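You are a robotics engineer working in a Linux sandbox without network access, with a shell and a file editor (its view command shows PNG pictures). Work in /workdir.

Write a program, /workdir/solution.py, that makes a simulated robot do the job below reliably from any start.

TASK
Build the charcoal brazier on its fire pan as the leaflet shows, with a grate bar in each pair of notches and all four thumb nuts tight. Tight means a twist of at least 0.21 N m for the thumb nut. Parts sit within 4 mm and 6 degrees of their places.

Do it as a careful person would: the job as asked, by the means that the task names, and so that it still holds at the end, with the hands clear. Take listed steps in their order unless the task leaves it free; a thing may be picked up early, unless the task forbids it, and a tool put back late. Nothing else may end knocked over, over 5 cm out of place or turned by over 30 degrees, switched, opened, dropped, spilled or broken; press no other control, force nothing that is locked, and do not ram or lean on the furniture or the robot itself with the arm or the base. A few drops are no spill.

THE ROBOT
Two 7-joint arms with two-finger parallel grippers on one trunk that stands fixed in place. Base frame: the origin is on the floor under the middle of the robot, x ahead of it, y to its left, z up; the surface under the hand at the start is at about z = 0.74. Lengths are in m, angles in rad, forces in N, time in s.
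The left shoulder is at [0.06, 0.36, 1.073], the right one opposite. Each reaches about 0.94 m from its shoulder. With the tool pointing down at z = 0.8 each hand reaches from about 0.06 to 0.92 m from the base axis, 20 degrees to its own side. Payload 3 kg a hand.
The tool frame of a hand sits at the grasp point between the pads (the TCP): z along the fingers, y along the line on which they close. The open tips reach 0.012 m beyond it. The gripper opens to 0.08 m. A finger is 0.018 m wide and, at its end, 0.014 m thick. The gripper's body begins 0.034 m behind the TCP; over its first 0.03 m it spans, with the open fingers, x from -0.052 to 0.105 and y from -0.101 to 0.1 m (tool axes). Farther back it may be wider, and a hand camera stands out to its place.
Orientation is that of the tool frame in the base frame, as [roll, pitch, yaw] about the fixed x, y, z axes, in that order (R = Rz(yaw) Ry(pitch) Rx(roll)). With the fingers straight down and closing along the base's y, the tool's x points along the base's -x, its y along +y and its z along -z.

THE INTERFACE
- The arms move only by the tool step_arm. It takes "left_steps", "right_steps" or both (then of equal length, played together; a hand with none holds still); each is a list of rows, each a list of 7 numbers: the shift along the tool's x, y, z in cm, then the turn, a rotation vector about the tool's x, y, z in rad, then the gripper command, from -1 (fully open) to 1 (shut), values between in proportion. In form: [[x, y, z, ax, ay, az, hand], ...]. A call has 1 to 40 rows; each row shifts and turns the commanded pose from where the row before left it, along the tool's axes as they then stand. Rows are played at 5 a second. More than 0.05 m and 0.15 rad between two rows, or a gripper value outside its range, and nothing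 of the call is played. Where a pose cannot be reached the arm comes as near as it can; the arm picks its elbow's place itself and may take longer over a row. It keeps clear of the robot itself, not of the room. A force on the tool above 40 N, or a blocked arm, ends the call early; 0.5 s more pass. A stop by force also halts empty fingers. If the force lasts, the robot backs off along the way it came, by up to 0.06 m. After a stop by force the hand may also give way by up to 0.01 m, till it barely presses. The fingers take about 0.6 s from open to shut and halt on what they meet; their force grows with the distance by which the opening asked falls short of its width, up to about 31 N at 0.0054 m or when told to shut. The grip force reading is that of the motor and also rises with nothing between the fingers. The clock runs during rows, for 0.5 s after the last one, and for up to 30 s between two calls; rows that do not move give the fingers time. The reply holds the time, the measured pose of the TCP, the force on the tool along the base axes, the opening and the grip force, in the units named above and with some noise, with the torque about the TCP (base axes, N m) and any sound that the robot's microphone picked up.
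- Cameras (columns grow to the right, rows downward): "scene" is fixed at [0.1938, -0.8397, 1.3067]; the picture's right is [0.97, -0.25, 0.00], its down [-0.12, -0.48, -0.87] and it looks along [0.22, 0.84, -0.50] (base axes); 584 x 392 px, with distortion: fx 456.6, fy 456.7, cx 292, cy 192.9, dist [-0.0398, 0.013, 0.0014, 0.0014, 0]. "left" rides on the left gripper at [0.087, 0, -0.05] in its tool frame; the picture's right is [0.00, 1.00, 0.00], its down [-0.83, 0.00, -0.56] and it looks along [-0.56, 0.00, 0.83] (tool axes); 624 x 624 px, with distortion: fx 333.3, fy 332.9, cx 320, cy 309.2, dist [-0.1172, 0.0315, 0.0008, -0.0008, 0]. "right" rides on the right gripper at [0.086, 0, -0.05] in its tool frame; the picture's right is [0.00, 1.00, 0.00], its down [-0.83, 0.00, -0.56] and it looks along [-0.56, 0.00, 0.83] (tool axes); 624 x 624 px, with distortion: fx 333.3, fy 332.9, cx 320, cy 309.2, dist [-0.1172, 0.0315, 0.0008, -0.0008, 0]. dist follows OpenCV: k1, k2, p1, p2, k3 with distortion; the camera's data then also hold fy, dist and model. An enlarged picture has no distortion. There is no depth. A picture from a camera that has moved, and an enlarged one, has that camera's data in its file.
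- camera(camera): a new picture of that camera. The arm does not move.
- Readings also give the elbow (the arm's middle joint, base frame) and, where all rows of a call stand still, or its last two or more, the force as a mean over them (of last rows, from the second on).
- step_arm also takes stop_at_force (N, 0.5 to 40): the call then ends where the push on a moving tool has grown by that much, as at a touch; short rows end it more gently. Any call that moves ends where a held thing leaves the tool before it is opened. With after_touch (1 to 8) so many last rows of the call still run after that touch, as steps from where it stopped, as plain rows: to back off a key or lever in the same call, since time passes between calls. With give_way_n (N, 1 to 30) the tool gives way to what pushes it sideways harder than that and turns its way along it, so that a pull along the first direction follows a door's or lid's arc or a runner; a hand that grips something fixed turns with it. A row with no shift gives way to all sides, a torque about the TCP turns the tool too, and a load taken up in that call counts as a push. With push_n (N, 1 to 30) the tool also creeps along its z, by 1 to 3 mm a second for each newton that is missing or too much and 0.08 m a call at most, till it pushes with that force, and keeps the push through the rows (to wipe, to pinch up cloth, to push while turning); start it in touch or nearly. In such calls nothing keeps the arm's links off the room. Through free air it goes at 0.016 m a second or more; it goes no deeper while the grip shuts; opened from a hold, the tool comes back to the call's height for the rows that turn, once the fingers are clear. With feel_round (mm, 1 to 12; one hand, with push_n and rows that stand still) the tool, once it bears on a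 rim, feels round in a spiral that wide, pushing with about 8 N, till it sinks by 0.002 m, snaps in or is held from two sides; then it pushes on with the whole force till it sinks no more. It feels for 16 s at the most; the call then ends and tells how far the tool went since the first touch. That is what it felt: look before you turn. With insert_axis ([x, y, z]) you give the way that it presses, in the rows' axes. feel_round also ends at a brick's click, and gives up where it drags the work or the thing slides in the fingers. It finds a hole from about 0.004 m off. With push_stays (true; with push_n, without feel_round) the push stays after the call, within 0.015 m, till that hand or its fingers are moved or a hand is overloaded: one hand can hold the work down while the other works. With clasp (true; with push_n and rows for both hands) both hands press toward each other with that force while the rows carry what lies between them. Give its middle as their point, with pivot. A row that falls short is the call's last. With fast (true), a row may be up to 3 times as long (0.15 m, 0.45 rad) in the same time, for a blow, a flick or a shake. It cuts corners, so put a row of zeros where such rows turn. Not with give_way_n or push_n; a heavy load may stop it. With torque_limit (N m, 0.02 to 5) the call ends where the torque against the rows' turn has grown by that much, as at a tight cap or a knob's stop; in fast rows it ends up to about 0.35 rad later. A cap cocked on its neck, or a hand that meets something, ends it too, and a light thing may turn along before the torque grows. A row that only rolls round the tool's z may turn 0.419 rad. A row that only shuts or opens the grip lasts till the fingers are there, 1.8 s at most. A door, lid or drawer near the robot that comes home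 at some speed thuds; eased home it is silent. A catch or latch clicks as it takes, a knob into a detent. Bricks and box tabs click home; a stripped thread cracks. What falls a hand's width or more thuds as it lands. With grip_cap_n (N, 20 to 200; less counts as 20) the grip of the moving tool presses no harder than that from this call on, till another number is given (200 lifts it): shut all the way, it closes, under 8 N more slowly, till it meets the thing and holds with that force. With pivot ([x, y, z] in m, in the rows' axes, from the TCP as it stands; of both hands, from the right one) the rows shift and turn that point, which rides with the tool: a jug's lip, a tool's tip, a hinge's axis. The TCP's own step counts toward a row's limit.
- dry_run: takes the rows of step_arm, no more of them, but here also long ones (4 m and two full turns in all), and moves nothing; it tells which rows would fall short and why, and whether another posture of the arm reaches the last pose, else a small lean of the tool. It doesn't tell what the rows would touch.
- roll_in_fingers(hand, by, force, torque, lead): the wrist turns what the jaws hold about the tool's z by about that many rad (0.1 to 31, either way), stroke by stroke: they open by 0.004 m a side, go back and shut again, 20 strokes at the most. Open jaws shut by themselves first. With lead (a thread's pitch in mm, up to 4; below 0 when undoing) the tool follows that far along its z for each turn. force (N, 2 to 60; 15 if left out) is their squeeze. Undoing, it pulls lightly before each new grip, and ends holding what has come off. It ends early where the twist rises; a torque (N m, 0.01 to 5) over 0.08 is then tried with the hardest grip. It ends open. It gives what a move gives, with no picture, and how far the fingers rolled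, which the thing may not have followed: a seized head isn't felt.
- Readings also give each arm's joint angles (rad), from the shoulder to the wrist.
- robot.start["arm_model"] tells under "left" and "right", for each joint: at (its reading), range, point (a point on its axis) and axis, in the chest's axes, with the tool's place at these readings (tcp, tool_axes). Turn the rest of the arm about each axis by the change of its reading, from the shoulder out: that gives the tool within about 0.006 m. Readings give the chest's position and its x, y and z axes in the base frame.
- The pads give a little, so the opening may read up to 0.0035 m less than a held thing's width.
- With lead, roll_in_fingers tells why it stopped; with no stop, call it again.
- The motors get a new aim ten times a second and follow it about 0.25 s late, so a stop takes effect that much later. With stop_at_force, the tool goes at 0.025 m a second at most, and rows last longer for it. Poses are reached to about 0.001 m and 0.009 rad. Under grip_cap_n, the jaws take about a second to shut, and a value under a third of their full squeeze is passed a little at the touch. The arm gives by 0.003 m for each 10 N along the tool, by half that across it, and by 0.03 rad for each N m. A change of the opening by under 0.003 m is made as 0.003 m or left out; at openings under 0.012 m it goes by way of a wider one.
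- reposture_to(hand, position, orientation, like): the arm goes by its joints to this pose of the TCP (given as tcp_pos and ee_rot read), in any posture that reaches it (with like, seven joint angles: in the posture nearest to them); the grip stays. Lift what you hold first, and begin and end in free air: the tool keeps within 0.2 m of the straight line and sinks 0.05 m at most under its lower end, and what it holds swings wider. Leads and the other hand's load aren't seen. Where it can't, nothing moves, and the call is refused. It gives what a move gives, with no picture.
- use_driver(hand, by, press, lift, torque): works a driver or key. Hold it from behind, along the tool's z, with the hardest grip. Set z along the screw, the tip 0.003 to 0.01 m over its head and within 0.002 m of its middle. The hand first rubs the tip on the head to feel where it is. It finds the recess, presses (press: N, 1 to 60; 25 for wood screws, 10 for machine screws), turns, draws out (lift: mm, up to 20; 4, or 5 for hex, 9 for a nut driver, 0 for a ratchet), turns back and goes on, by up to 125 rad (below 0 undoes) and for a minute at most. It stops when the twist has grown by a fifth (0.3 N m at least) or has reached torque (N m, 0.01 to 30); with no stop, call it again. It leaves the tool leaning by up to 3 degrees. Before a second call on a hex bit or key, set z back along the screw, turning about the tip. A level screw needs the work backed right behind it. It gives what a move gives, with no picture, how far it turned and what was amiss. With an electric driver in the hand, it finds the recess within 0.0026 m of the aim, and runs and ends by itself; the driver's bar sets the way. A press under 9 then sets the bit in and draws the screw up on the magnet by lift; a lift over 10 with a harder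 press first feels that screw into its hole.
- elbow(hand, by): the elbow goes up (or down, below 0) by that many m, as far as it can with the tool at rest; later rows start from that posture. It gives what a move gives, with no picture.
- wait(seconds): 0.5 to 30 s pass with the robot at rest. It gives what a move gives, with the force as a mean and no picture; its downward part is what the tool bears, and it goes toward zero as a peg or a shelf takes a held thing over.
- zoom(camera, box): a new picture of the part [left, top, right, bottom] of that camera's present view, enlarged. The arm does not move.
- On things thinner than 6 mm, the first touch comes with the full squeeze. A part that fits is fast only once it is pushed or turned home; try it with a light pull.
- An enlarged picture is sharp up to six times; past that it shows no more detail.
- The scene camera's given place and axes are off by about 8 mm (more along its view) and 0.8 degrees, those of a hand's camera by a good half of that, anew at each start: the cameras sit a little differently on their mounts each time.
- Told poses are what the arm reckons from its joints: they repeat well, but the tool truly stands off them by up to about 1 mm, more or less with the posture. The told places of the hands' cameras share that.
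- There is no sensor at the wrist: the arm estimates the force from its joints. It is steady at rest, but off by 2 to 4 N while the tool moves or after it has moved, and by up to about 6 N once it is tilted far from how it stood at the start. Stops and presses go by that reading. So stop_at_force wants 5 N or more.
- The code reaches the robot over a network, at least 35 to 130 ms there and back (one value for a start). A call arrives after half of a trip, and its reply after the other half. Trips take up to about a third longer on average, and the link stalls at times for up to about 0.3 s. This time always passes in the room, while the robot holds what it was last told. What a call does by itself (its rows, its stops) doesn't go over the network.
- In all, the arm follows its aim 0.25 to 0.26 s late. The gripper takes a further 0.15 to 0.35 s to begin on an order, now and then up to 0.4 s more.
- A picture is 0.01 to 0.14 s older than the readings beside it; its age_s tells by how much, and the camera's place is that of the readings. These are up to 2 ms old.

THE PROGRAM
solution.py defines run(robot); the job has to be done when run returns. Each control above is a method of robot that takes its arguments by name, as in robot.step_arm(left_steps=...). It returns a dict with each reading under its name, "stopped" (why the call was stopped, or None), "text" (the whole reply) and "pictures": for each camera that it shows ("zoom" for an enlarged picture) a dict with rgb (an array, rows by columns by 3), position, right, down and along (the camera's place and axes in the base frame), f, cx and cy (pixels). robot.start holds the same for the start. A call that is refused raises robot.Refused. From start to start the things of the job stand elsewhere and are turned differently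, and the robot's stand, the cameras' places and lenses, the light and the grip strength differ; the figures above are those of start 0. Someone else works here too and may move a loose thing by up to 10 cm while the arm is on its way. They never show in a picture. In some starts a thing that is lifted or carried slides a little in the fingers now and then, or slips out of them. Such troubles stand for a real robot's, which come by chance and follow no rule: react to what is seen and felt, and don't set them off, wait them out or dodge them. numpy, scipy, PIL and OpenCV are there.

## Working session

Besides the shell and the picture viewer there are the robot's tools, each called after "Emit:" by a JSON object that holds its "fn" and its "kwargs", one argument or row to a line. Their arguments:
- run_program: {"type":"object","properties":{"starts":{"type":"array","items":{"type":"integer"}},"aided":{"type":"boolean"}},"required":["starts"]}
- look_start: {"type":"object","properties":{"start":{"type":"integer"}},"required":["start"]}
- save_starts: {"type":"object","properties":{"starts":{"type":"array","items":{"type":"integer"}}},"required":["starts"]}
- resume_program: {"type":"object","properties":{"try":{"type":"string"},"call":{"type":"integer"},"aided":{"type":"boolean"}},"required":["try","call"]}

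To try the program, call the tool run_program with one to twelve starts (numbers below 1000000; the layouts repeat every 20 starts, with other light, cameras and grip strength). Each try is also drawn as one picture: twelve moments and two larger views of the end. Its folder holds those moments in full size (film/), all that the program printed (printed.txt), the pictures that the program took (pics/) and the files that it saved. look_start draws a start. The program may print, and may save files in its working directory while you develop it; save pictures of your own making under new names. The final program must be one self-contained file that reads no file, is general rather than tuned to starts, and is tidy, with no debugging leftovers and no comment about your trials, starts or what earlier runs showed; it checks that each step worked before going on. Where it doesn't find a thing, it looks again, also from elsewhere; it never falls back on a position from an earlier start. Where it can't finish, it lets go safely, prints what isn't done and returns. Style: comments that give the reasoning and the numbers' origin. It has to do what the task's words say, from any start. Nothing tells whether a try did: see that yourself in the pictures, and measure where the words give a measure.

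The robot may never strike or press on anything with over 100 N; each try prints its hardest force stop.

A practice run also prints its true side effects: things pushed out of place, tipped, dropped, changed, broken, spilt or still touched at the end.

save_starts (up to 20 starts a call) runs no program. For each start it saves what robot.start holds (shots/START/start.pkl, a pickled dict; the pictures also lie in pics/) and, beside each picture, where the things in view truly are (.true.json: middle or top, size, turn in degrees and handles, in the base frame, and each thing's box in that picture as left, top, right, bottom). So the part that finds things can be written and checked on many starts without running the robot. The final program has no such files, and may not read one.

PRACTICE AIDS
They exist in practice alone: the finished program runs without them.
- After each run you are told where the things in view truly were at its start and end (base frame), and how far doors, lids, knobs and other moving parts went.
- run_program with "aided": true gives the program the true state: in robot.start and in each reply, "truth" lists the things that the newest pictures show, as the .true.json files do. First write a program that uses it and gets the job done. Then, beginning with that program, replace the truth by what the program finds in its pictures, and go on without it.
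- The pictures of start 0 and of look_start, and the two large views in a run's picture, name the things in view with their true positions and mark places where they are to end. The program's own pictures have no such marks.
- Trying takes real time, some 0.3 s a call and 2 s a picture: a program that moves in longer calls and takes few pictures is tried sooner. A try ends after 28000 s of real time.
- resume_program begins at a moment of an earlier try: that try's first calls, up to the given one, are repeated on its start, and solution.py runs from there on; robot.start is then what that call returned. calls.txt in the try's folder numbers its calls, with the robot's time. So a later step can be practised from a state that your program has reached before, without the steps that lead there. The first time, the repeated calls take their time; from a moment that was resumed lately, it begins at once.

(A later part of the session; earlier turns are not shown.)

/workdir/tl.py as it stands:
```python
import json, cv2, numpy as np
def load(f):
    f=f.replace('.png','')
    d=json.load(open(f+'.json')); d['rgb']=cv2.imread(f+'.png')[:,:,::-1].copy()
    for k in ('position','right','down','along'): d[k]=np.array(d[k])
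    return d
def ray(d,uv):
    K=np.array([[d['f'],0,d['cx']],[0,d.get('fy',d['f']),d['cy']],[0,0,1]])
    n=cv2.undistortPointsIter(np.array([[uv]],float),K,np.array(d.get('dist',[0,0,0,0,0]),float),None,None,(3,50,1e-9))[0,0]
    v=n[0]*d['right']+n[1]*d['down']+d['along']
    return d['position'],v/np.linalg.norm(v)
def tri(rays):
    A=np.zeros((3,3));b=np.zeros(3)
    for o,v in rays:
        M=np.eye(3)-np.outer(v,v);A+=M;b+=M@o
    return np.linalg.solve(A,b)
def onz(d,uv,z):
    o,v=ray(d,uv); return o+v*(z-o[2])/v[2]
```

Emit:
{"fn": "run_program", "kwargs": {
  "starts": [0,1,2,3,4,5,6,7,8,9],
  "aided": true
}}

```text
start 0: the program ran to its end; ended at 20 s after 20 calls; force stops 0; side effects: none; picture: runs/006_start0/film.png
truly, at the start (base frame, m): grooved post middle [0.567, 0.14, 0.785], turned 36.0 degrees; grate bar middle [0.229, 0.398, 0.748], turned -96.0 degrees; grooved post middle [0.301, -0.309, 0.785], turned -7.0 degrees; grate bar middle [0.291, 0.395, 0.748], turned -95.0 degrees; grooved post middle [0.252, -0.365, 0.785], turned 140.0 degrees; grate bar middle [0.352, 0.353, 0.748], turned -90.0 degrees; grooved post middle [0.335, -0.214, 0.785], turned -68.0 degrees; grate bar middle [0.394, 0.363, 0.748], turned -89.0 degrees; vented wind plate middle [0.498, -0.237, 0.791], turned -81.0 degrees; notched side plate middle [0.409, -0.25, 0.791], turned -81.0 degrees; top rail middle [0.443, 0.331, 0.744], turned -94.0 degrees; vented wind plate middle [0.543, -0.23, 0.791], turned -81.0 degrees; notched side plate middle [0.454, -0.243, 0.791], turned -81.0 degrees; top rail middle [0.513, 0.37, 0.744], turned -79.0 degrees; thumb nut middle [0.572, 0.034, 0.747], turned 57.0 degrees; thumb nut middle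 [0.335, -0.141, 0.747], turned 145.0 degrees
truly, at the end (base frame, m): grooved post middle [0.567, 0.14, 0.785], turned 36.0 degrees; grate bar middle [0.229, 0.398, 0.748], turned -96.0 degrees; grooved post middle [0.301, -0.309, 0.785], turned -7.0 degrees; grate bar middle [0.291, 0.395, 0.748], turned -95.0 degrees; grooved post middle [0.252, -0.365, 0.785], turned 140.0 degrees; grate bar middle [0.352, 0.353, 0.748], turned -90.0 degrees; grooved post middle [0.335, -0.214, 0.785], turned -68.0 degrees; grate bar middle [0.394, 0.363, 0.748], turned -89.0 degrees; vented wind plate middle [0.498, -0.237, 0.791], turned -81.0 degrees; notched side plate middle [0.409, -0.25, 0.791], turned -81.0 degrees; top rail middle [0.443, 0.331, 0.744], turned -94.0 degrees; vented wind plate middle [0.543, -0.23, 0.791], turned -81.0 degrees; notched side plate middle [0.454, -0.243, 0.791], turned -81.0 degrees; top rail middle [0.513, 0.37, 0.744], turned -79.0 degrees; thumb nut middle [0.572, 0.034, 0.747], turned 57.0 degrees; thumb nut middle [0.335, -0.141, 0.747], turned 145.0 degrees

start 1: the program ran to its end; ended at 21 s after 20 calls; force stops 0; side effects: none; picture: runs/006_start1/film.png
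truly, at the start (base frame, m): grooved post middle [0.4, -0.129, 0.785], turned -32.0 degrees; grate bar middle [0.293, 0.426, 0.748], turned -84.0 degrees; grooved post middle [0.393, -0.263, 0.785], turned 95.0 degrees; grate bar middle [0.338, 0.405, 0.748], turned -90.0 degrees; grooved post middle [0.406, -0.359, 0.785], turned -45.0 degrees; grate bar middle [0.387, 0.39, 0.748], turned 93.0 degrees; grooved post middle [0.313, -0.241, 0.785], turned -63.0 degrees; grate bar middle [0.43, 0.422, 0.748], turned -88.0 degrees; vented wind plate middle [0.556, -0.218, 0.791], turned -89.0 degrees; notched side plate middle [0.466, -0.219, 0.791], turned -89.0 degrees; top rail middle [0.478, 0.408, 0.744], turned -94.0 degrees; vented wind plate middle [0.601, -0.217, 0.791], turned -89.0 degrees; notched side plate middle [0.511, -0.218, 0.791], turned -89.0 degrees; top rail middle [0.654, 0.467, 0.744], turned 142.0 degrees; thumb nut middle [0.602, 0.273, 0.747], turned -60.0 degrees; thumb nut middle [0.601, 0.119, 0.747], turned -126.0 degrees
truly, at the end (base frame, m): grooved post middle [0.4, -0.129, 0.785], turned -32.0 degrees; grate bar middle [0.293, 0.426, 0.748], turned -84.0 degrees; grooved post middle [0.393, -0.263, 0.785], turned 95.0 degrees; grate bar middle [0.338, 0.405, 0.748], turned -90.0 degrees; grooved post middle [0.406, -0.359, 0.785], turned -45.0 degrees; grate bar middle [0.387, 0.39, 0.748], turned 93.0 degrees; grooved post middle [0.313, -0.241, 0.785], turned -63.0 degrees; grate bar middle [0.43, 0.422, 0.748], turned -88.0 degrees; vented wind plate middle [0.556, -0.218, 0.791], turned -89.0 degrees; notched side plate middle [0.466, -0.219, 0.791], turned -89.0 degrees; top rail middle [0.478, 0.408, 0.744], turned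 -94.0 degrees; vented wind plate middle [0.601, -0.217, 0.791], turned -89.0 degrees; notched side plate middle [0.511, -0.218, 0.791], turned -89.0 degrees; top rail middle [0.654, 0.467, 0.744], turned 142.0 degrees; thumb nut middle [0.602, 0.273, 0.747], turned -60.0 degrees; thumb nut middle [0.327, -0.345, 0.747], turned -171.0 degrees

start 2: the program ran to its end; ended at 21 s after 20 calls; force stops 0; side effects: none; picture: runs/006_start2/film.png
truly, at the start (base frame, m): grooved post middle [0.337, -0.088, 0.785], turned -106.0 degrees; grate bar middle [0.35, 0.335, 0.748], turned -92.0 degrees; grooved post middle [0.413, -0.272, 0.785], turned 150.0 degrees; grate bar middle [0.388, 0.31, 0.748], turned -90.0 degrees; grooved post middle [0.41, -0.398, 0.785], turned -93.0 degrees; grate bar middle [0.435, 0.292, 0.748], turned -95.0 degrees; grooved post middle [0.412, -0.331, 0.785], turned -23.0 degrees; grate bar middle [0.497, 0.341, 0.748], turned -93.0 degrees; vented wind plate middle [0.587, -0.276, 0.791], turned -80.0 degrees; notched side plate middle [0.499, -0.292, 0.791], turned -80.0 degrees; top rail middle [0.547, 0.311, 0.744], turned -91.0 degrees; vented wind plate middle [0.632, -0.268, 0.791], turned -80.0 degrees; notched side plate middle [0.543, -0.284, 0.791], turned -80.0 degrees; top rail middle [0.617, 0.414, 0.744], turned -86.0 degrees; thumb nut middle [0.787, 0.329, 0.747], turned -12.0 degrees; thumb nut middle [0.531, -0.16, 0.747], turned 148.0 degrees
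truly, at the end (base frame, m): grooved post middle [0.337, -0.088, 0.785], turned -106.0 degrees; grate bar middle [0.35, 0.335, 0.748], turned -92.0 degrees; grooved post middle [0.413, -0.272, 0.785], turned 150.0 degrees; grate bar middle [0.388, 0.31, 0.748], turned -90.0 degrees; grooved post middle [0.41, -0.398, 0.785], turned -93.0 degrees; grate bar middle [0.435, 0.292, 0.748], turned -95.0 degrees; grooved post middle [0.412, -0.331, 0.785], turned -23.0 degrees; grate bar middle [0.497, 0.341, 0.748], turned -93.0 degrees; vented wind plate middle [0.587, -0.276, 0.791], turned -80.0 degrees; notched side plate middle [0.499, -0.292, 0.791], turned -80.0 degrees; top rail middle [0.547, 0.311, 0.744], turned -91.0 degrees; vented wind plate middle [0.632, -0.268, 0.791], turned -80.0 degrees; notched side plate middle [0.543, -0.284, 0.791], turned -80.0 degrees; top rail middle [0.617, 0.414, 0.744], turned -86.0 degrees; thumb nut middle [0.787, 0.329, 0.747], turned -12.0 degrees; thumb nut middle [0.531, -0.16, 0.747], turned 148.0 degrees

start 3: the program ran to its end; ended at 22 s after 20 calls; force stops 0; side effects: none; picture: runs/006_start3/film.png
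truly, at the start (base frame, m): grooved post middle [0.674, -0.196, 0.785], turned -89.0 degrees; grate bar middle [0.277, 0.466, 0.748], turned -90.0 degrees; grooved post middle [0.45, -0.109, 0.785], turned 99.0 degrees; grate bar middle [0.339, 0.411, 0.748], turned -95.0 degrees; grooved post middle [0.384, -0.115, 0.785], turned -60.0 degrees; grate bar middle [0.391, 0.359, 0.748], turned -94.0 degrees; grooved post middle [0.454, -0.452, 0.785], turned -132.0 degrees; grate bar middle [0.441, 0.366, 0.748], turned -85.0 degrees; vented wind plate middle [0.494, -0.262, 0.791], turned -78.0 degrees; notched side plate middle [0.407, -0.282, 0.791], turned -78.0 degrees; top rail middle [0.493, 0.425, 0.744], turned 88.0 degrees; vented wind plate middle [0.538, -0.252, 0.791], turned -78.0 degrees; notched side plate middle [0.45, -0.272, 0.791], turned -78.0 degrees; top rail middle [0.56, 0.385, 0.744], turned -86.0 degrees; thumb nut middle [0.568, 0.238, 0.747], turned 118.0 degrees; thumb nut middle [0.598, 0.027, 0.747], turned -62.0 degrees
truly, at the end (base frame, m): grooved post middle [0.674, -0.196, 0.785], turned -89.0 degrees; grate bar middle [0.277, 0.466, 0.748], turned -90.0 degrees; grooved post middle [0.45, -0.109, 0.785], turned 99.0 degrees; grate bar middle [0.339, 0.411, 0.748], turned -95.0 degrees; grooved post middle [0.384, -0.115, 0.785], turned -60.0 degrees; grate bar middle [0.391, 0.359, 0.748], turned -94.0 degrees; grooved post middle [0.454, -0.452, 0.785], turned -132.0 degrees; grate bar middle [0.441, 0.366, 0.748], turned -85.0 degrees; vented wind plate middle [0.494, -0.262, 0.791], turned -78.0 degrees; notched side plate middle [0.407, -0.282, 0.791], turned -78.0 degrees; top rail middle [0.493, 0.425, 0.744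], turned 88.0 degrees; vented wind plate middle [0.538, -0.252, 0.791], turned -78.0 degrees; notched side plate middle [0.45, -0.272, 0.791], turned -78.0 degrees; top rail middle [0.56, 0.385, 0.744], turned -86.0 degrees; thumb nut middle [0.568, 0.238, 0.747], turned 118.0 degrees; thumb nut middle [0.598, 0.027, 0.747], turned -62.0 degrees

start 4: the program ran to its end; ended at 19 s after 20 calls; force stops 0; side effects: none; picture: runs/006_start4/film.png
truly, at the start (base frame, m): grooved post middle [0.312, -0.047, 0.785], turned 172.0 degrees; grate bar middle [0.223, 0.329, 0.748], turned -86.0 degrees; grooved post middle [0.261, -0.038, 0.785], turned 156.0 degrees; grate bar middle [0.281, 0.478, 0.748], turned -88.0 degrees; grooved post middle [0.249, 0.04, 0.785], turned 54.0 degrees; grate bar middle [0.335, 0.468, 0.748], turned -88.0 degrees; grooved post middle [0.417, -0.268, 0.785], turned -62.0 degrees; grate bar middle [0.38, 0.438, 0.748], turned -87.0 degrees; vented wind plate middle [0.508, -0.132, 0.791], turned -114.0 degrees; notched side plate middle [0.426, -0.095, 0.791], turned -114.0 degrees; top rail middle [0.435, 0.573, 0.744], turned -88.0 degrees; vented wind plate middle [0.549, -0.151, 0.791], turned -114.0 degrees; notched side plate middle [0.467, -0.114, 0.791], turned -114.0 degrees; top rail middle [0.637, 0.548, 0.744], turned -22.0 degrees; thumb nut middle [0.479, 0.374, 0.747], turned -45.0 degrees; thumb nut middle [0.33, -0.233, 0.747], turned -57.0 degrees
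truly, at the end (base frame, m): grooved post middle [0.312, -0.047, 0.785], turned 172.0 degrees; grate bar middle [0.223, 0.329, 0.748], turned -86.0 degrees; grooved post middle [0.261, -0.038, 0.785], turned 156.0 degrees; grate bar middle [0.281, 0.478, 0.748], turned -88.0 degrees; grooved post middle [0.249, 0.04, 0.785], turned 54.0 degrees; grate bar middle [0.335, 0.468, 0.748], turned -88.0 degrees; grooved post middle [0.417, -0.268, 0.785], turned -62.0 degrees; grate bar middle [0.38, 0.438, 0.748], turned -87.0 degrees; vented wind plate middle [0.508, -0.132, 0.791], turned -114.0 degrees; notched side plate middle [0.426, -0.095, 0.791], turned -114.0 degrees; top rail middle [0.435, 0.573, 0.744], turned -88.0 degrees; vented wind plate middle [0.549, -0.151, 0.791], turned -114.0 degrees; notched side plate middle [0.467, -0.114, 0.791], turned -114.0 degrees; top rail middle [0.637, 0.548, 0.744], turned -22.0 degrees; thumb nut middle [0.479, 0.374, 0.747], turned -45.0 degrees; thumb nut middle [0.33, -0.233, 0.747], turned -57.0 degrees

start 5: the program ran to its end; ended at 20 s after 20 calls; force stops 0; side effects: none; picture: runs/006_start5/film.png
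truly, at the start (base frame, m): grooved post middle [0.349, -0.117, 0.785], turned 87.0 degrees; grate bar middle [0.322, 0.281, 0.748], turned -88.0 degrees; grooved post middle [0.422, -0.331, 0.785], turned -154.0 degrees; grate bar middle [0.38, 0.36, 0.748], turned -93.0 degrees; grooved post middle [0.324, -0.339, 0.785], turned 4.0 degrees; grate bar middle [0.433, 0.35, 0.748], turned 85.0 degrees; grooved post middle [0.484, -0.108, 0.785], turned 143.0 degrees; grate bar middle [0.486, 0.346, 0.748], turned -89.0 degrees; vented wind plate middle [0.606, -0.285, 0.791], turned -114.0 degrees; notched side plate middle [0.523, -0.249, 0.791], turned -114.0 degrees; top rail middle [0.528, 0.364, 0.744], turned -91.0 degrees; vented wind plate middle [0.647, -0.303, 0.791], turned -114.0 degrees; notched side plate middle [0.564, -0.267, 0.791], turned -114.0 degrees; top rail middle [0.59, 0.357, 0.744], turned -87.0 degrees; thumb nut middle [0.72, 0.428, 0.747], turned -19.0 degrees; thumb nut middle [0.331, 0.057, 0.747], turned -144.0 degrees
truly, at the end (base frame, m): grooved post middle [0.349, -0.117, 0.785], turned 87.0 degrees; grate bar middle [0.322, 0.281, 0.748], turned -88.0 degrees; grooved post middle [0.422, -0.331, 0.785], turned -154.0 degrees; grate bar middle [0.38, 0.36, 0.748], turned -93.0 degrees; grooved post middle [0.324, -0.339, 0.785], turned 4.0 degrees; grate bar middle [0.433, 0.35, 0.748], turned 85.0 degrees; grooved post middle [0.484, -0.108, 0.785], turned 143.0 degrees; grate bar middle [0.486, 0.346, 0.748], turned -89.0 degrees; vented wind plate middle [0.606, -0.285, 0.791], turned -114.0 degrees; notched side plate middle [0.523, -0.249, 0.791], turned -114.0 degrees; top rail middle [0.528, 0.364, 0.744],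 turned -91.0 degrees; vented wind plate middle [0.647, -0.303, 0.791], turned -114.0 degrees; notched side plate middle [0.564, -0.267, 0.791], turned -114.0 degrees; top rail middle [0.59, 0.357, 0.744], turned -87.0 degrees; thumb nut middle [0.72, 0.428, 0.747], turned -19.0 degrees; thumb nut middle [0.331, 0.057, 0.747], turned -144.0 degrees

start 6: the program ran to its end; ended at 23 s after 20 calls; force stops 0; side effects: none; picture: runs/006_start6/film.png
truly, at the start (base frame, m): grooved post middle [0.26, -0.298, 0.785], turned 150.0 degrees; grate bar middle [0.225, 0.128, 0.748], turned -85.0 degrees; grooved post middle [0.239, -0.388, 0.785], turned -40.0 degrees; grate bar middle [0.284, 0.306, 0.748], turned -92.0 degrees; grooved post middle [0.391, -0.428, 0.785], turned 98.0 degrees; grate bar middle [0.324, 0.29, 0.748], turned -92.0 degrees; grooved post middle [0.549, -0.458, 0.785], turned 18.0 degrees; grate bar middle [0.369, 0.296, 0.748], turned -89.0 degrees; vented wind plate middle [0.477, -0.313, 0.791], turned -98.0 degrees; notched side plate middle [0.388, -0.301, 0.791], turned -98.0 degrees; top rail middle [0.433, 0.245, 0.744], turned -92.0 degrees; vented wind plate middle [0.522, -0.319, 0.791], turned -98.0 degrees; notched side plate middle [0.432, -0.307, 0.791], turned -98.0 degrees; top rail middle [0.537, 0.359, 0.744], turned 60.0 degrees; thumb nut middle [0.531, 0.161, 0.747], turned 156.0 degrees; thumb nut middle [0.33, -0.54, 0.747], turned 109.0 degrees
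truly, at the end (base frame, m): grooved post middle [0.26, -0.298, 0.785], turned 150.0 degrees; grate bar middle [0.225, 0.128, 0.748], turned -85.0 degrees; grooved post middle [0.239, -0.388, 0.785], turned -40.0 degrees; grate bar middle [0.284, 0.306, 0.748], turned -92.0 degrees; grooved post middle [0.391, -0.428, 0.785], turned 98.0 degrees; grate bar middle [0.324, 0.29, 0.748], turned -92.0 degrees; grooved post middle [0.549, -0.458, 0.785], turned 18.0 degrees; grate bar middle [0.369, 0.296, 0.748], turned -89.0 degrees; vented wind plate middle [0.477, -0.313, 0.791], turned -98.0 degrees; notched side plate middle [0.388, -0.301, 0.791], turned -98.0 degrees; top rail middle [0.433, 0.245, 0.744], turned -92.0 degrees; vented wind plate middle [0.522, -0.319, 0.791], turned -98.0 degrees; notched side plate middle [0.432, -0.307, 0.791], turned -98.0 degrees; top rail middle [0.537, 0.359, 0.744], turned 60.0 degrees; thumb nut middle [0.531, 0.161, 0.747], turned 156.0 degrees; thumb nut middle [0.33, -0.54, 0.747], turned 109.0 degrees

start 7: the program ran to its end; ended at 19 s after 20 calls; force stops 0; side effects: none; picture: runs/006_start7/film.png
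truly, at the start (base frame, m): grooved post middle [0.313, -0.106, 0.785], turned -143.0 degrees; grate bar middle [0.277, 0.419, 0.748], turned -99.0 degrees; grooved post middle [0.397, -0.1, 0.785], turned -41.0 degrees; grate bar middle [0.338, 0.438, 0.748], turned -92.0 degrees; grooved post middle [0.529, -0.35, 0.785], turned -8.0 degrees; grate bar middle [0.377, 0.431, 0.748], turned -92.0 degrees; grooved post middle [0.41, -0.205, 0.785], turned -152.0 degrees; grate bar middle [0.437, 0.388, 0.748], turned -91.0 degrees; vented wind plate middle [0.572, -0.178, 0.791], turned -75.0 degrees; notched side plate middle [0.485, -0.201, 0.791], turned -75.0 degrees; top rail middle [0.488, 0.46, 0.744], turned -84.0 degrees; vented wind plate middle [0.616, -0.167, 0.791], turned -75.0 degrees; notched side plate middle [0.529, -0.19, 0.791], turned -75.0 degrees; top rail middle [0.561, 0.398, 0.744], turned -89.0 degrees; thumb nut middle [0.612, 0.304, 0.747], turned -12.0 degrees; thumb nut middle [0.412, -0.274, 0.747], turned -179.0 degrees
truly, at the end (base frame, m): grooved post middle [0.313, -0.106, 0.785], turned -143.0 degrees; grate bar middle [0.277, 0.419, 0.748], turned -99.0 degrees; grooved post middle [0.397, -0.1, 0.785], turned -41.0 degrees; grate bar middle [0.338, 0.438, 0.748], turned -92.0 degrees; grooved post middle [0.529, -0.35, 0.785], turned -8.0 degrees; grate bar middle [0.377, 0.431, 0.748], turned -92.0 degrees; grooved post middle [0.41, -0.205, 0.785], turned -152.0 degrees; grate bar middle [0.437, 0.388, 0.748], turned -91.0 degrees; vented wind plate middle [0.572, -0.178, 0.791], turned -75.0 degrees; notched side plate middle [0.485, -0.201, 0.791], turned -75.0 degrees; top rail middle [0.488, 0.46, 0.744],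 turned -84.0 degrees; vented wind plate middle [0.616, -0.167, 0.791], turned -75.0 degrees; notched side plate middle [0.529, -0.19, 0.791], turned -75.0 degrees; top rail middle [0.561, 0.398, 0.744], turned -89.0 degrees; thumb nut middle [0.612, 0.304, 0.747], turned -12.0 degrees; thumb nut middle [0.412, -0.274, 0.747], turned -179.0 degrees

start 8: the program ran to its end; ended at 21 s after 20 calls; force stops 0; side effects: none; picture: runs/006_start8/film.png
truly, at the start (base frame, m): grooved post middle [0.415, -0.207, 0.785], turned 125.0 degrees; grate bar middle [0.339, 0.314, 0.748], turned -89.0 degrees; grooved post middle [0.434, -0.459, 0.785], turned 117.0 degrees; grate bar middle [0.381, 0.329, 0.748], turned -90.0 degrees; grooved post middle [0.461, -0.377, 0.785], turned 169.0 degrees; grate bar middle [0.42, 0.348, 0.748], turned -90.0 degrees; grooved post middle [0.327, -0.305, 0.785], turned 152.0 degrees; grate bar middle [0.476, 0.295, 0.748], turned -93.0 degrees; vented wind plate middle [0.6, -0.297, 0.791], turned -89.0 degrees; notched side plate middle [0.51, -0.298, 0.791], turned -89.0 degrees; top rail middle [0.555, 0.346, 0.744], turned -77.0 degrees; vented wind plate middle [0.645, -0.296, 0.791], turned -89.0 degrees; notched side plate middle [0.555, -0.297, 0.791], turned -89.0 degrees; top rail middle [0.801, 0.316, 0.744], turned -166.0 degrees; thumb nut middle [0.672, 0.18, 0.747], turned 148.0 degrees; thumb nut middle [0.358, -0.17, 0.747], turned -39.0 degrees
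truly, at the end (base frame, m): grooved post middle [0.415, -0.207, 0.785], turned 125.0 degrees; grate bar middle [0.339, 0.314, 0.748], turned -89.0 degrees; grooved post middle [0.434, -0.459, 0.785], turned 117.0 degrees; grate bar middle [0.381, 0.329, 0.748], turned -90.0 degrees; grooved post middle [0.461, -0.377, 0.785], turned 169.0 degrees; grate bar middle [0.42, 0.348, 0.748], turned -90.0 degrees; grooved post middle [0.327, -0.305, 0.785], turned 152.0 degrees; grate bar middle [0.476, 0.295, 0.748], turned -93.0 degrees; vented wind plate middle [0.6, -0.297, 0.791], turned -89.0 degrees; notched side plate middle [0.51, -0.298, 0.791], turned -89.0 degrees; top rail middle [0.555, 0.346, 0.744], turned -77.0 degrees; vented wind plate middle [0.645, -0.296, 0.791], turned -89.0 degrees; notched side plate middle [0.555, -0.297, 0.791], turned -89.0 degrees; top rail middle [0.801, 0.316, 0.744], turned -166.0 degrees; thumb nut middle [0.672, 0.18, 0.747], turned 148.0 degrees; thumb nut middle [0.358, -0.17, 0.747], turned -39.0 degrees

start 9: the program ran to its end; ended at 20 s after 20 calls; force stops 0; side effects: none; picture: runs/006_start9/film.png
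truly, at the start (base frame, m): grooved post middle [0.447, -0.385, 0.785], turned 76.0 degrees; grate bar middle [0.285, 0.333, 0.748], turned -89.0 degrees; grooved post middle [0.509, -0.446, 0.785], turned 139.0 degrees; grate bar middle [0.331, 0.285, 0.748], turned -94.0 degrees; grooved post middle [0.36, -0.237, 0.785], turned -110.0 degrees; grate bar middle [0.383, 0.331, 0.748], turned -89.0 degrees; grooved post middle [0.375, -0.289, 0.785], turned -157.0 degrees; grate bar middle [0.427, 0.324, 0.748], turned -90.0 degrees; vented wind plate middle [0.584, -0.274, 0.791], turned -88.0 degrees; notched side plate middle [0.494, -0.277, 0.791], turned -88.0 degrees; top rail middle [0.498, 0.337, 0.744], turned -89.0 degrees; vented wind plate middle [0.629, -0.273, 0.791], turned -88.0 degrees; notched side plate middle [0.539, -0.276, 0.791], turned -88.0 degrees; top rail middle [0.557, 0.34, 0.744], turned -88.0 degrees; thumb nut middle [0.666, 0.156, 0.747], turned 89.0 degrees; thumb nut middle [0.337, -0.374, 0.747], turned 153.0 degrees
truly, at the end (base frame, m): grooved post middle [0.447, -0.385, 0.785], turned 76.0 degrees; grate bar middle [0.285, 0.333, 0.748], turned -89.0 degrees; grooved post middle [0.509, -0.446, 0.785], turned 139.0 degrees; grate bar middle [0.331, 0.285, 0.748], turned -94.0 degrees; grooved post middle [0.36, -0.237, 0.785], turned -110.0 degrees; grate bar middle [0.383, 0.331, 0.748], turned -89.0 degrees; grooved post middle [0.375, -0.289, 0.785], turned -157.0 degrees; grate bar middle [0.427, 0.324, 0.748], turned -90.0 degrees; vented wind plate middle [0.584, -0.274, 0.791], turned -88.0 degrees; notched side plate middle [0.494, -0.277, 0.791], turned -88.0 degrees; top rail middle [0.498, 0.337, 0.744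], turned -89.0 degrees; vented wind plate middle [0.629, -0.273, 0.791], turned -88.0 degrees; notched side plate middle [0.539, -0.276, 0.791], turned -88.0 degrees; top rail middle [0.557, 0.34, 0.744], turned -88.0 degrees; thumb nut middle [0.666, 0.156, 0.747], turned 89.0 degrees; thumb nut middle [0.337, -0.374, 0.747], turned 153.0 degrees
```

```bash
cd /workdir; ls runs; for d in runs/*; do [ -f $d/dry.txt ] && { echo $d; head -c 700 $d/dry.txt; echo; }; done | cut -c1-400
```

```text
002_start1
003_start1
004_start1
005_start1
006_start0
006_start1
006_start2
006_start3
006_start4
006_start5
006_start6
006_start7
006_start8
006_start9
runs/006_start0
[0.229, 0.398, 0.748]
left hand would fall short: row 2, 3 (row 2: the arm would meet the robot's body; short by 0.117 m and 0.0 rad; no clear posture reaches the last pose from here; it does with the tool turned by [0.052, 0.524, 0.0] rad about the base axes)
left hand would fall short: row 2, 3 (row 2: joint 4 at its end (1 is at the shoulder); short by 0.117 m and 0.0 rad; no clear posture reaches the last pose from here; it does with the tool turned by [-0.332, 0.401, 0.0] rad about the base axes)
{'stopped': None, 'left hand would fall short': 'row 2, 3 (row 2: joint 4 at its end (1 is at the shoulder); short by 0.117 m and 0.0 rad; no clear posture reaches the last pose from here; it d
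runs/006_start1
[0.293, 0.426, 0.748]
left hand would fall short: row 2, 3 (row 2: joint 4 at its end (1 is at the shoulder); short by 0.026 m and 0.0 rad; another posture of the arm reaches the last pose)
left hand would fall short: row 2, 3 (row 2: joint 4 at its end (1 is at the shoulder); short by 0.026 m and 0.0 rad; another posture of the arm reaches the last pose)
{'stopped': None, 'left hand would fall short': 'row 2, 3 (row 2: joint 4 at its end (1 is at the shoulder); short by 0.026 m and 0.0 rad; another posture of the arm reaches the last pose)', 'truth': [{'name': 'grooved post', 'centre': [0.4, -0.129, 0.785], 'size': [0.026, 0.026, 0.09], 'yaw': -32.0, 'tilt': 0, 'foot_top_z': [0.74, 0.83]}, 
runs/006_start2
[0.35, 0.335, 0.748]
every row is in reach
every row is in reach
{'stopped': None, 'every row is in reach': '', 'truth': [{'name': 'grooved post', 'centre': [0.337, -0.088, 0.785], 'size': [0.026, 0.026, 0.09], 'yaw': -106.0, 'tilt': 0, 'foot_top_z': [0.74, 0.83]}, {'name': 'grate bar', 'centre': [0.35, 0.335, 0.748], 'size': [0.248, 0.016, 0.016], 'yaw': -92.0, 'tilt': 0, 'foot_top_z': [0.74, 0.756]}, {'name': 'grooved post', 'centre': [0.413, -0.272, 0.785], 
runs/006_start3
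[0.277, 0.466, 0.748]
left hand would fall short: row 2, 3 (row 2: joint 2, 4 at its end (1 is at the shoulder); short by 0.033 m and 0.0 rad; another posture of the arm reaches the last pose)
left hand would fall short: row 2, 3 (row 2: joint 4 at its end (1 is at the shoulder); short by 0.033 m and 0.0 rad; another posture of the arm reaches the last pose)
{'stopped': None, 'left hand would fall short': 'row 2, 3 (row 2: joint 4 at its end (1 is at the shoulder); short by 0.033 m and 0.0 rad; another posture of the arm reaches the last pose)', 'truth': [{'name': 'grooved post', 'centre': [0.674, -0.196, 0.785], 'size': [0.026, 0.026, 0.09], 'yaw': -89.0, 'tilt': 0, 'foot_top_z': [0.74, 0.8
runs/006_start4
[0.223, 0.329, 0.748]
left hand would fall short: row 2, 3 (row 2: joint 2, 4 at its end (1 is at the shoulder); short by 0.114 m and 0.0 rad; no clear posture reaches the last pose from here; it does with the tool turned by [-0.035, 0.524, 0.0] rad about the base axes)
left hand would fall short: row 2, 3 (row 2: joint 2, 4 at its end (1 is at the shoulder); short by 0.114 m and 0.0 rad; no clear posture reaches the last pose from here; it does with the tool turned by [-0.035, 0.524, 0.0] rad about the base axes)
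{'stopped': None, 'left hand would fall short': 'row 2, 3 (row 2: joint 2, 4 at its end (1 is at the shoulder); short by 0.114 m and 0.0 rad; no clear posture reaches the last pose
runs/006_start5
[0.322, 0.281, 0.748]
every row is in reach
every row is in reach
{'stopped': None, 'every row is in reach': '', 'truth': [{'name': 'grooved post', 'centre': [0.349, -0.117, 0.785], 'size': [0.026, 0.026, 0.09], 'yaw': 87.0, 'tilt': 0, 'foot_top_z': [0.74, 0.83]}, {'name': 'grate bar', 'centre': [0.322, 0.281, 0.748], 'size': [0.248, 0.016, 0.016], 'yaw': -88.0, 'tilt': 0, 'foot_top_z': [0.74, 0.756]}, {'name': 'grooved post', 'centre': [0.422, -0.331, 0.785], '
runs/006_start6
[0.225, 0.128, 0.748]
every row is in reach
every row is in reach
{'stopped': None, 'every row is in reach': '', 'truth': [{'name': 'grooved post', 'centre': [0.26, -0.298, 0.785], 'size': [0.026, 0.026, 0.09], 'yaw': 150.0, 'tilt': 0, 'foot_top_z': [0.74, 0.83]}, {'name': 'grate bar', 'centre': [0.225, 0.128, 0.748], 'size': [0.248, 0.016, 0.016], 'yaw': -85.0, 'tilt': 0, 'foot_top_z': [0.74, 0.756]}, {'name': 'grooved post', 'centre': [0.239, -0.388, 0.785], '
runs/006_start7
[0.277, 0.419, 0.748]
left hand would fall short: row 2, 3 (row 2: joint 2, 4 at its end (1 is at the shoulder); short by 0.049 m and 0.0 rad; another posture of the arm reaches the last pose)
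left hand would fall short: row 2, 3 (row 2: joint 2, 4 at its end (1 is at the shoulder); short by 0.049 m and 0.0 rad; another posture of the arm reaches the last pose)
{'stopped': None, 'left hand would fall short': 'row 2, 3 (row 2: joint 2, 4 at its end (1 is at the shoulder); short by 0.049 m and 0.0 rad; another posture of the arm reaches the last pose)', 'truth': [{'name': 'grooved post', 'centre': [0.313, -0.106, 0.785], 'size': [0.026, 0.026, 0.09], 'yaw': -143.0, 'tilt': 0, 'foot_top_z': [0.
runs/006_start8
[0.339, 0.314, 0.748]
every row is in reach
every row is in reach
{'stopped': None, 'every row is in reach': '', 'truth': [{'name': 'grooved post', 'centre': [0.415, -0.207, 0.785], 'size': [0.026, 0.026, 0.09], 'yaw': 125.0, 'tilt': 0, 'foot_top_z': [0.74, 0.83]}, {'name': 'grate bar', 'centre': [0.339, 0.314, 0.748], 'size': [0.248, 0.016, 0.016], 'yaw': -89.0, 'tilt': 0, 'foot_top_z': [0.74, 0.756]}, {'name': 'grooved post', 'centre': [0.434, -0.459, 0.785], 
runs/006_start9
[0.285, 0.333, 0.748]
left hand would fall short: row 2, 3 (row 2: joint 2, 4 at its end (1 is at the shoulder); short by 0.05 m and 0.0 rad; another posture of the arm reaches the last pose)
left hand would fall short: row 2, 3 (row 2: joint 2, 4 at its end (1 is at the shoulder); short by 0.049 m and 0.0 rad; another posture of the arm reaches the last pose)
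{'stopped': None, 'left hand would fall short': 'row 2, 3 (row 2: joint 2, 4 at its end (1 is at the shoulder); short by 0.049 m and 0.0 rad; another posture of the arm reaches the last pose)', 'truth': [{'name': 'grooved post', 'centre': [0.447, -0.385, 0.785], 'size': [0.026, 0.026, 0.09], 'yaw': 76.0, 'tilt': 0, 'foot_top_z': [0.74,
```

```bash
cd /workdir; cat > meas.py <<'EOF'
import pickle, numpy as np, cv2, tl
from scipy.spatial.transform import Rotation as Rot
from scipy.optimize import least_squares
np.set_printoptions(precision=4, suppress=True, linewidth=200)
M={'left':np.array([0.0035,-0.0003,0.0027,-0.0001,-0.0007,-0.0115]),'right':np.array([-0.0124,-0.0006,0.0032,-0.0037,-0.0045,-0.0038])}
DQ={'left':np.array([-0.0009,0.0023,-0.0004,0.0001,0.0004,-0.0011,0.0002]),'right':np.array([0.0029,-0.0015,-0.001,-0.0001,0.001,-0.0004,0.0002])}
st=pickle.load(open('shots/1/start.pkl','rb'))
def chain(hand,q):
    m=st['arm_model'][hand]; R=np.eye(3); t=np.array([0,0,1.073]); ax=[];pt=[]
    for a,p,q0,qq in zip(m['axis'],m['point'],m['at'],q):
        a=np.array(a);p=np.array(p); ax.append(R@a); pt.append(R@p+t)
        Q=Rot.from_rotvec(a/np.linalg.norm(a)*(qq-q0)).as_matrix()
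        t=t+R@(p-Q@p); R=R@Q
    return np.array(ax),np.array(pt),R@m['tcp']+t
def fix(l,hand=None,q=None):
    l=dict(l); hand=hand or l['hand']; m=M[hand]; q=l.get('q',q)
    A=Rot.from_matrix(np.array([l['right'],l['down'],l['along']]).T).as_matrix()
    R=A@Rot.from_rotvec(m[:3]).as_matrix(); c=l['position']+A@m[3:6]
    if q is not None:
        ax,pt,_=chain(hand,q); dq=DQ[hand]
        c=c+(np.cross(ax,c-pt)*dq[:,None]).sum(0); R=Rot.from_rotvec(dq@ax).as_matrix()@R
    l['position']=c; l['right'],l['down'],l['along']=R.T
    return l
def proj(l,P):
    q=(P-l['position'])@np.array([l['right'],l['down'],l['along']]).T; x=q[...,0]/q[...,2]; y=q[...,1]/q[...,2]
    if 'dist' in l:
        k1,k2,p1,p2,k3=l['dist']; r2=x*x+y*y; k=1+k1*r2+k2*r2*r2
        x,y=x*k+2*p1*x*y+p2*(r2+2*x*x), y*k+p1*(r2+2*y*y)+2*p2*x*y
    return np.stack([l['f']*x+l['cx'],l.get('fy',l['f'])*y+l['cy']],-1)
def rect(l,o,eu,ev,hu,hv,res,tick=0.01,gamma=0.7):
    u=np.arange(-hu,hu+1e-9,res); v=np.arange(-hv,hv+1e-9,res)
    P=np.array(o)+u[None,:,None]*np.array(eu)+v[:,None,None]*np.array(ev)
    uv=proj(l,P).astype(np.float32)
    im=cv2.remap(l['rgb'],uv[...,0],uv[...,1],cv2.INTER_CUBIC)
    im=((im/255.)**gamma*255).astype(np.uint8)
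    for k in range(-int(hu/tick),int(hu/tick)+1):
        x=int(round((k*tick+hu)/res)); 
        for j in range(-int(hv/tick),int(hv/tick)+1):
            y=int(round((j*tick+hv)/res)); cv2.circle(im,(x,y),2 if k==0 or j==0 else 1,(0,255,255),-1)
    return im
EOF
python3 - <<'EOF'
from meas import *
from tl import *
P='runs/004_start1/pics/'
q1=[0.41, 0.119, 0.059, 1.936, 0.133, 1.356, 0.419]; q2=[0.485, -0.267, 0.171, 2.559, 0.051, 0.846, 0.62]
z5=fix(load(P+'005_zoom'),'left',q1); z6=fix(load(P+'006_zoom'),'left',q1)
z9=fix(load(P+'009_zoom'),'left',q2); z10=fix(load(P+'010_zoom'),'left',q2); z11=fix(load(P+'011_zoom'),'left',q2); z12=fix(load(P+'012_zoom'),'left',q2)
print('rim corner', tri([ray(z5,(234,220)),ray(z11,(318,411))]), tri([ray(z6,(499,217)),ray(z12,(372,413))]))
for z in (0.765,0.77,0.775): print(z, onz(z9,(199,268),z), onz(z10,(502,268),z), onz(z11,(318,411),z), onz(z12,(372,413),z))
print('stud foot', tri([ray(z5,(295,158)),ray(z11,(356,370))]))
# rack
q=[0.143, -0.103, 0.195, 2.548, 0.136, 0.981, 0.237]; a=fix(load(P+'035_zoom'),'right',q)
q=[0.113, 0.101, 0.166, 2.344, -0.021, 0.705, 0.293]; b=fix(load(P+'039_zoom'),'right',q)
print('rack corners', tri([ray(a,(197,248)),ray(b,(133,38))]), tri([ray(a,(447,247)),ray(b,(511,32))]),tri([ray(a,(198,275)),ray(b,(143,85))]))
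q=[0.11, -0.201, 0.197, 2.892, 0.091, 0.449, 0.222]; c=fix(load(P+'029_zoom'),'right',q); c2=fix(load(P+'028_right'),'right',q)
q=[0.262, -0.038, -0.098, 2.838, -0.01, 0.344, 0.173]; d=fix(load(P+'016_zoom'),'left',q); e=fix(load(P+'018_zoom'),'left',q)
q=[0.244, 0.246, -0.077, 2.417, 0.044, 0.49, 0.119]; f=fix(load(P+'021_zoom'),'left',q)
def ax(deg): t=np.radians(deg); return [np.cos(t),np.sin(t),0],[np.sin(t),-np.cos(t),0]
ims=[rect(c,[0.393,-0.263,0.83],*ax(95),0.02,0.02,0.00008,0.001*5),
rect(d,[0.426,0.30,0.753],*ax(92),0.02,0.02,0.00008,0.005),
rect(e,[0.478+0.095*np.cos(np.radians(-94)),0.408-0.0948,0.748],*ax(86),0.02,0.02,0.00008,0.005),
rect(f,[0.602,0.273,0.754],*ax(90),0.02,0.02,0.00008,0.005)]
t=np.radians(91); eu=[np.cos(t),np.sin(t),0]
r2=[rect(a,[0.466,-0.219,0.791],eu,[0,0,-1],0.12,0.06,0.00024,0.01), rect(b,[0.601,-0.217,0.791],eu,[0,0,-1],0.12,0.06,0.00024,0.01)]
top=np.hstack(ims); bot=np.hstack(r2); w=min(top.shape[1],bot.shape[1])
cv2.imwrite('tmp/a.png',np.vstack([top[:,:w],bot[:,:w]])[:,:,::-1])
EOF
```

```text
rim corner [ 0.5643 -0.0227  0.7685] [0.5625 0.2463 0.7727]
0.765 [ 0.3382 -0.0246  0.765 ] [0.3374 0.2477 0.765 ] [ 0.5673 -0.0241  0.765 ] [0.5694 0.25   0.765 ]
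0.77 [ 0.3377 -0.0225  0.77  ] [0.3369 0.2452 0.77  ] [ 0.5629 -0.0219  0.77  ] [0.5649 0.2475 0.77  ]
0.775 [ 0.3372 -0.0203  0.775 ] [0.3364 0.2427 0.775 ] [ 0.5584 -0.0198  0.775 ] [0.5605 0.2449 0.775 ]
stud foot [ 0.5429 -0.0018  0.7655]
rack corners [ 0.4505 -0.288   0.7593] [ 0.4488 -0.147   0.7604] [ 0.4653 -0.2869  0.7631]
```

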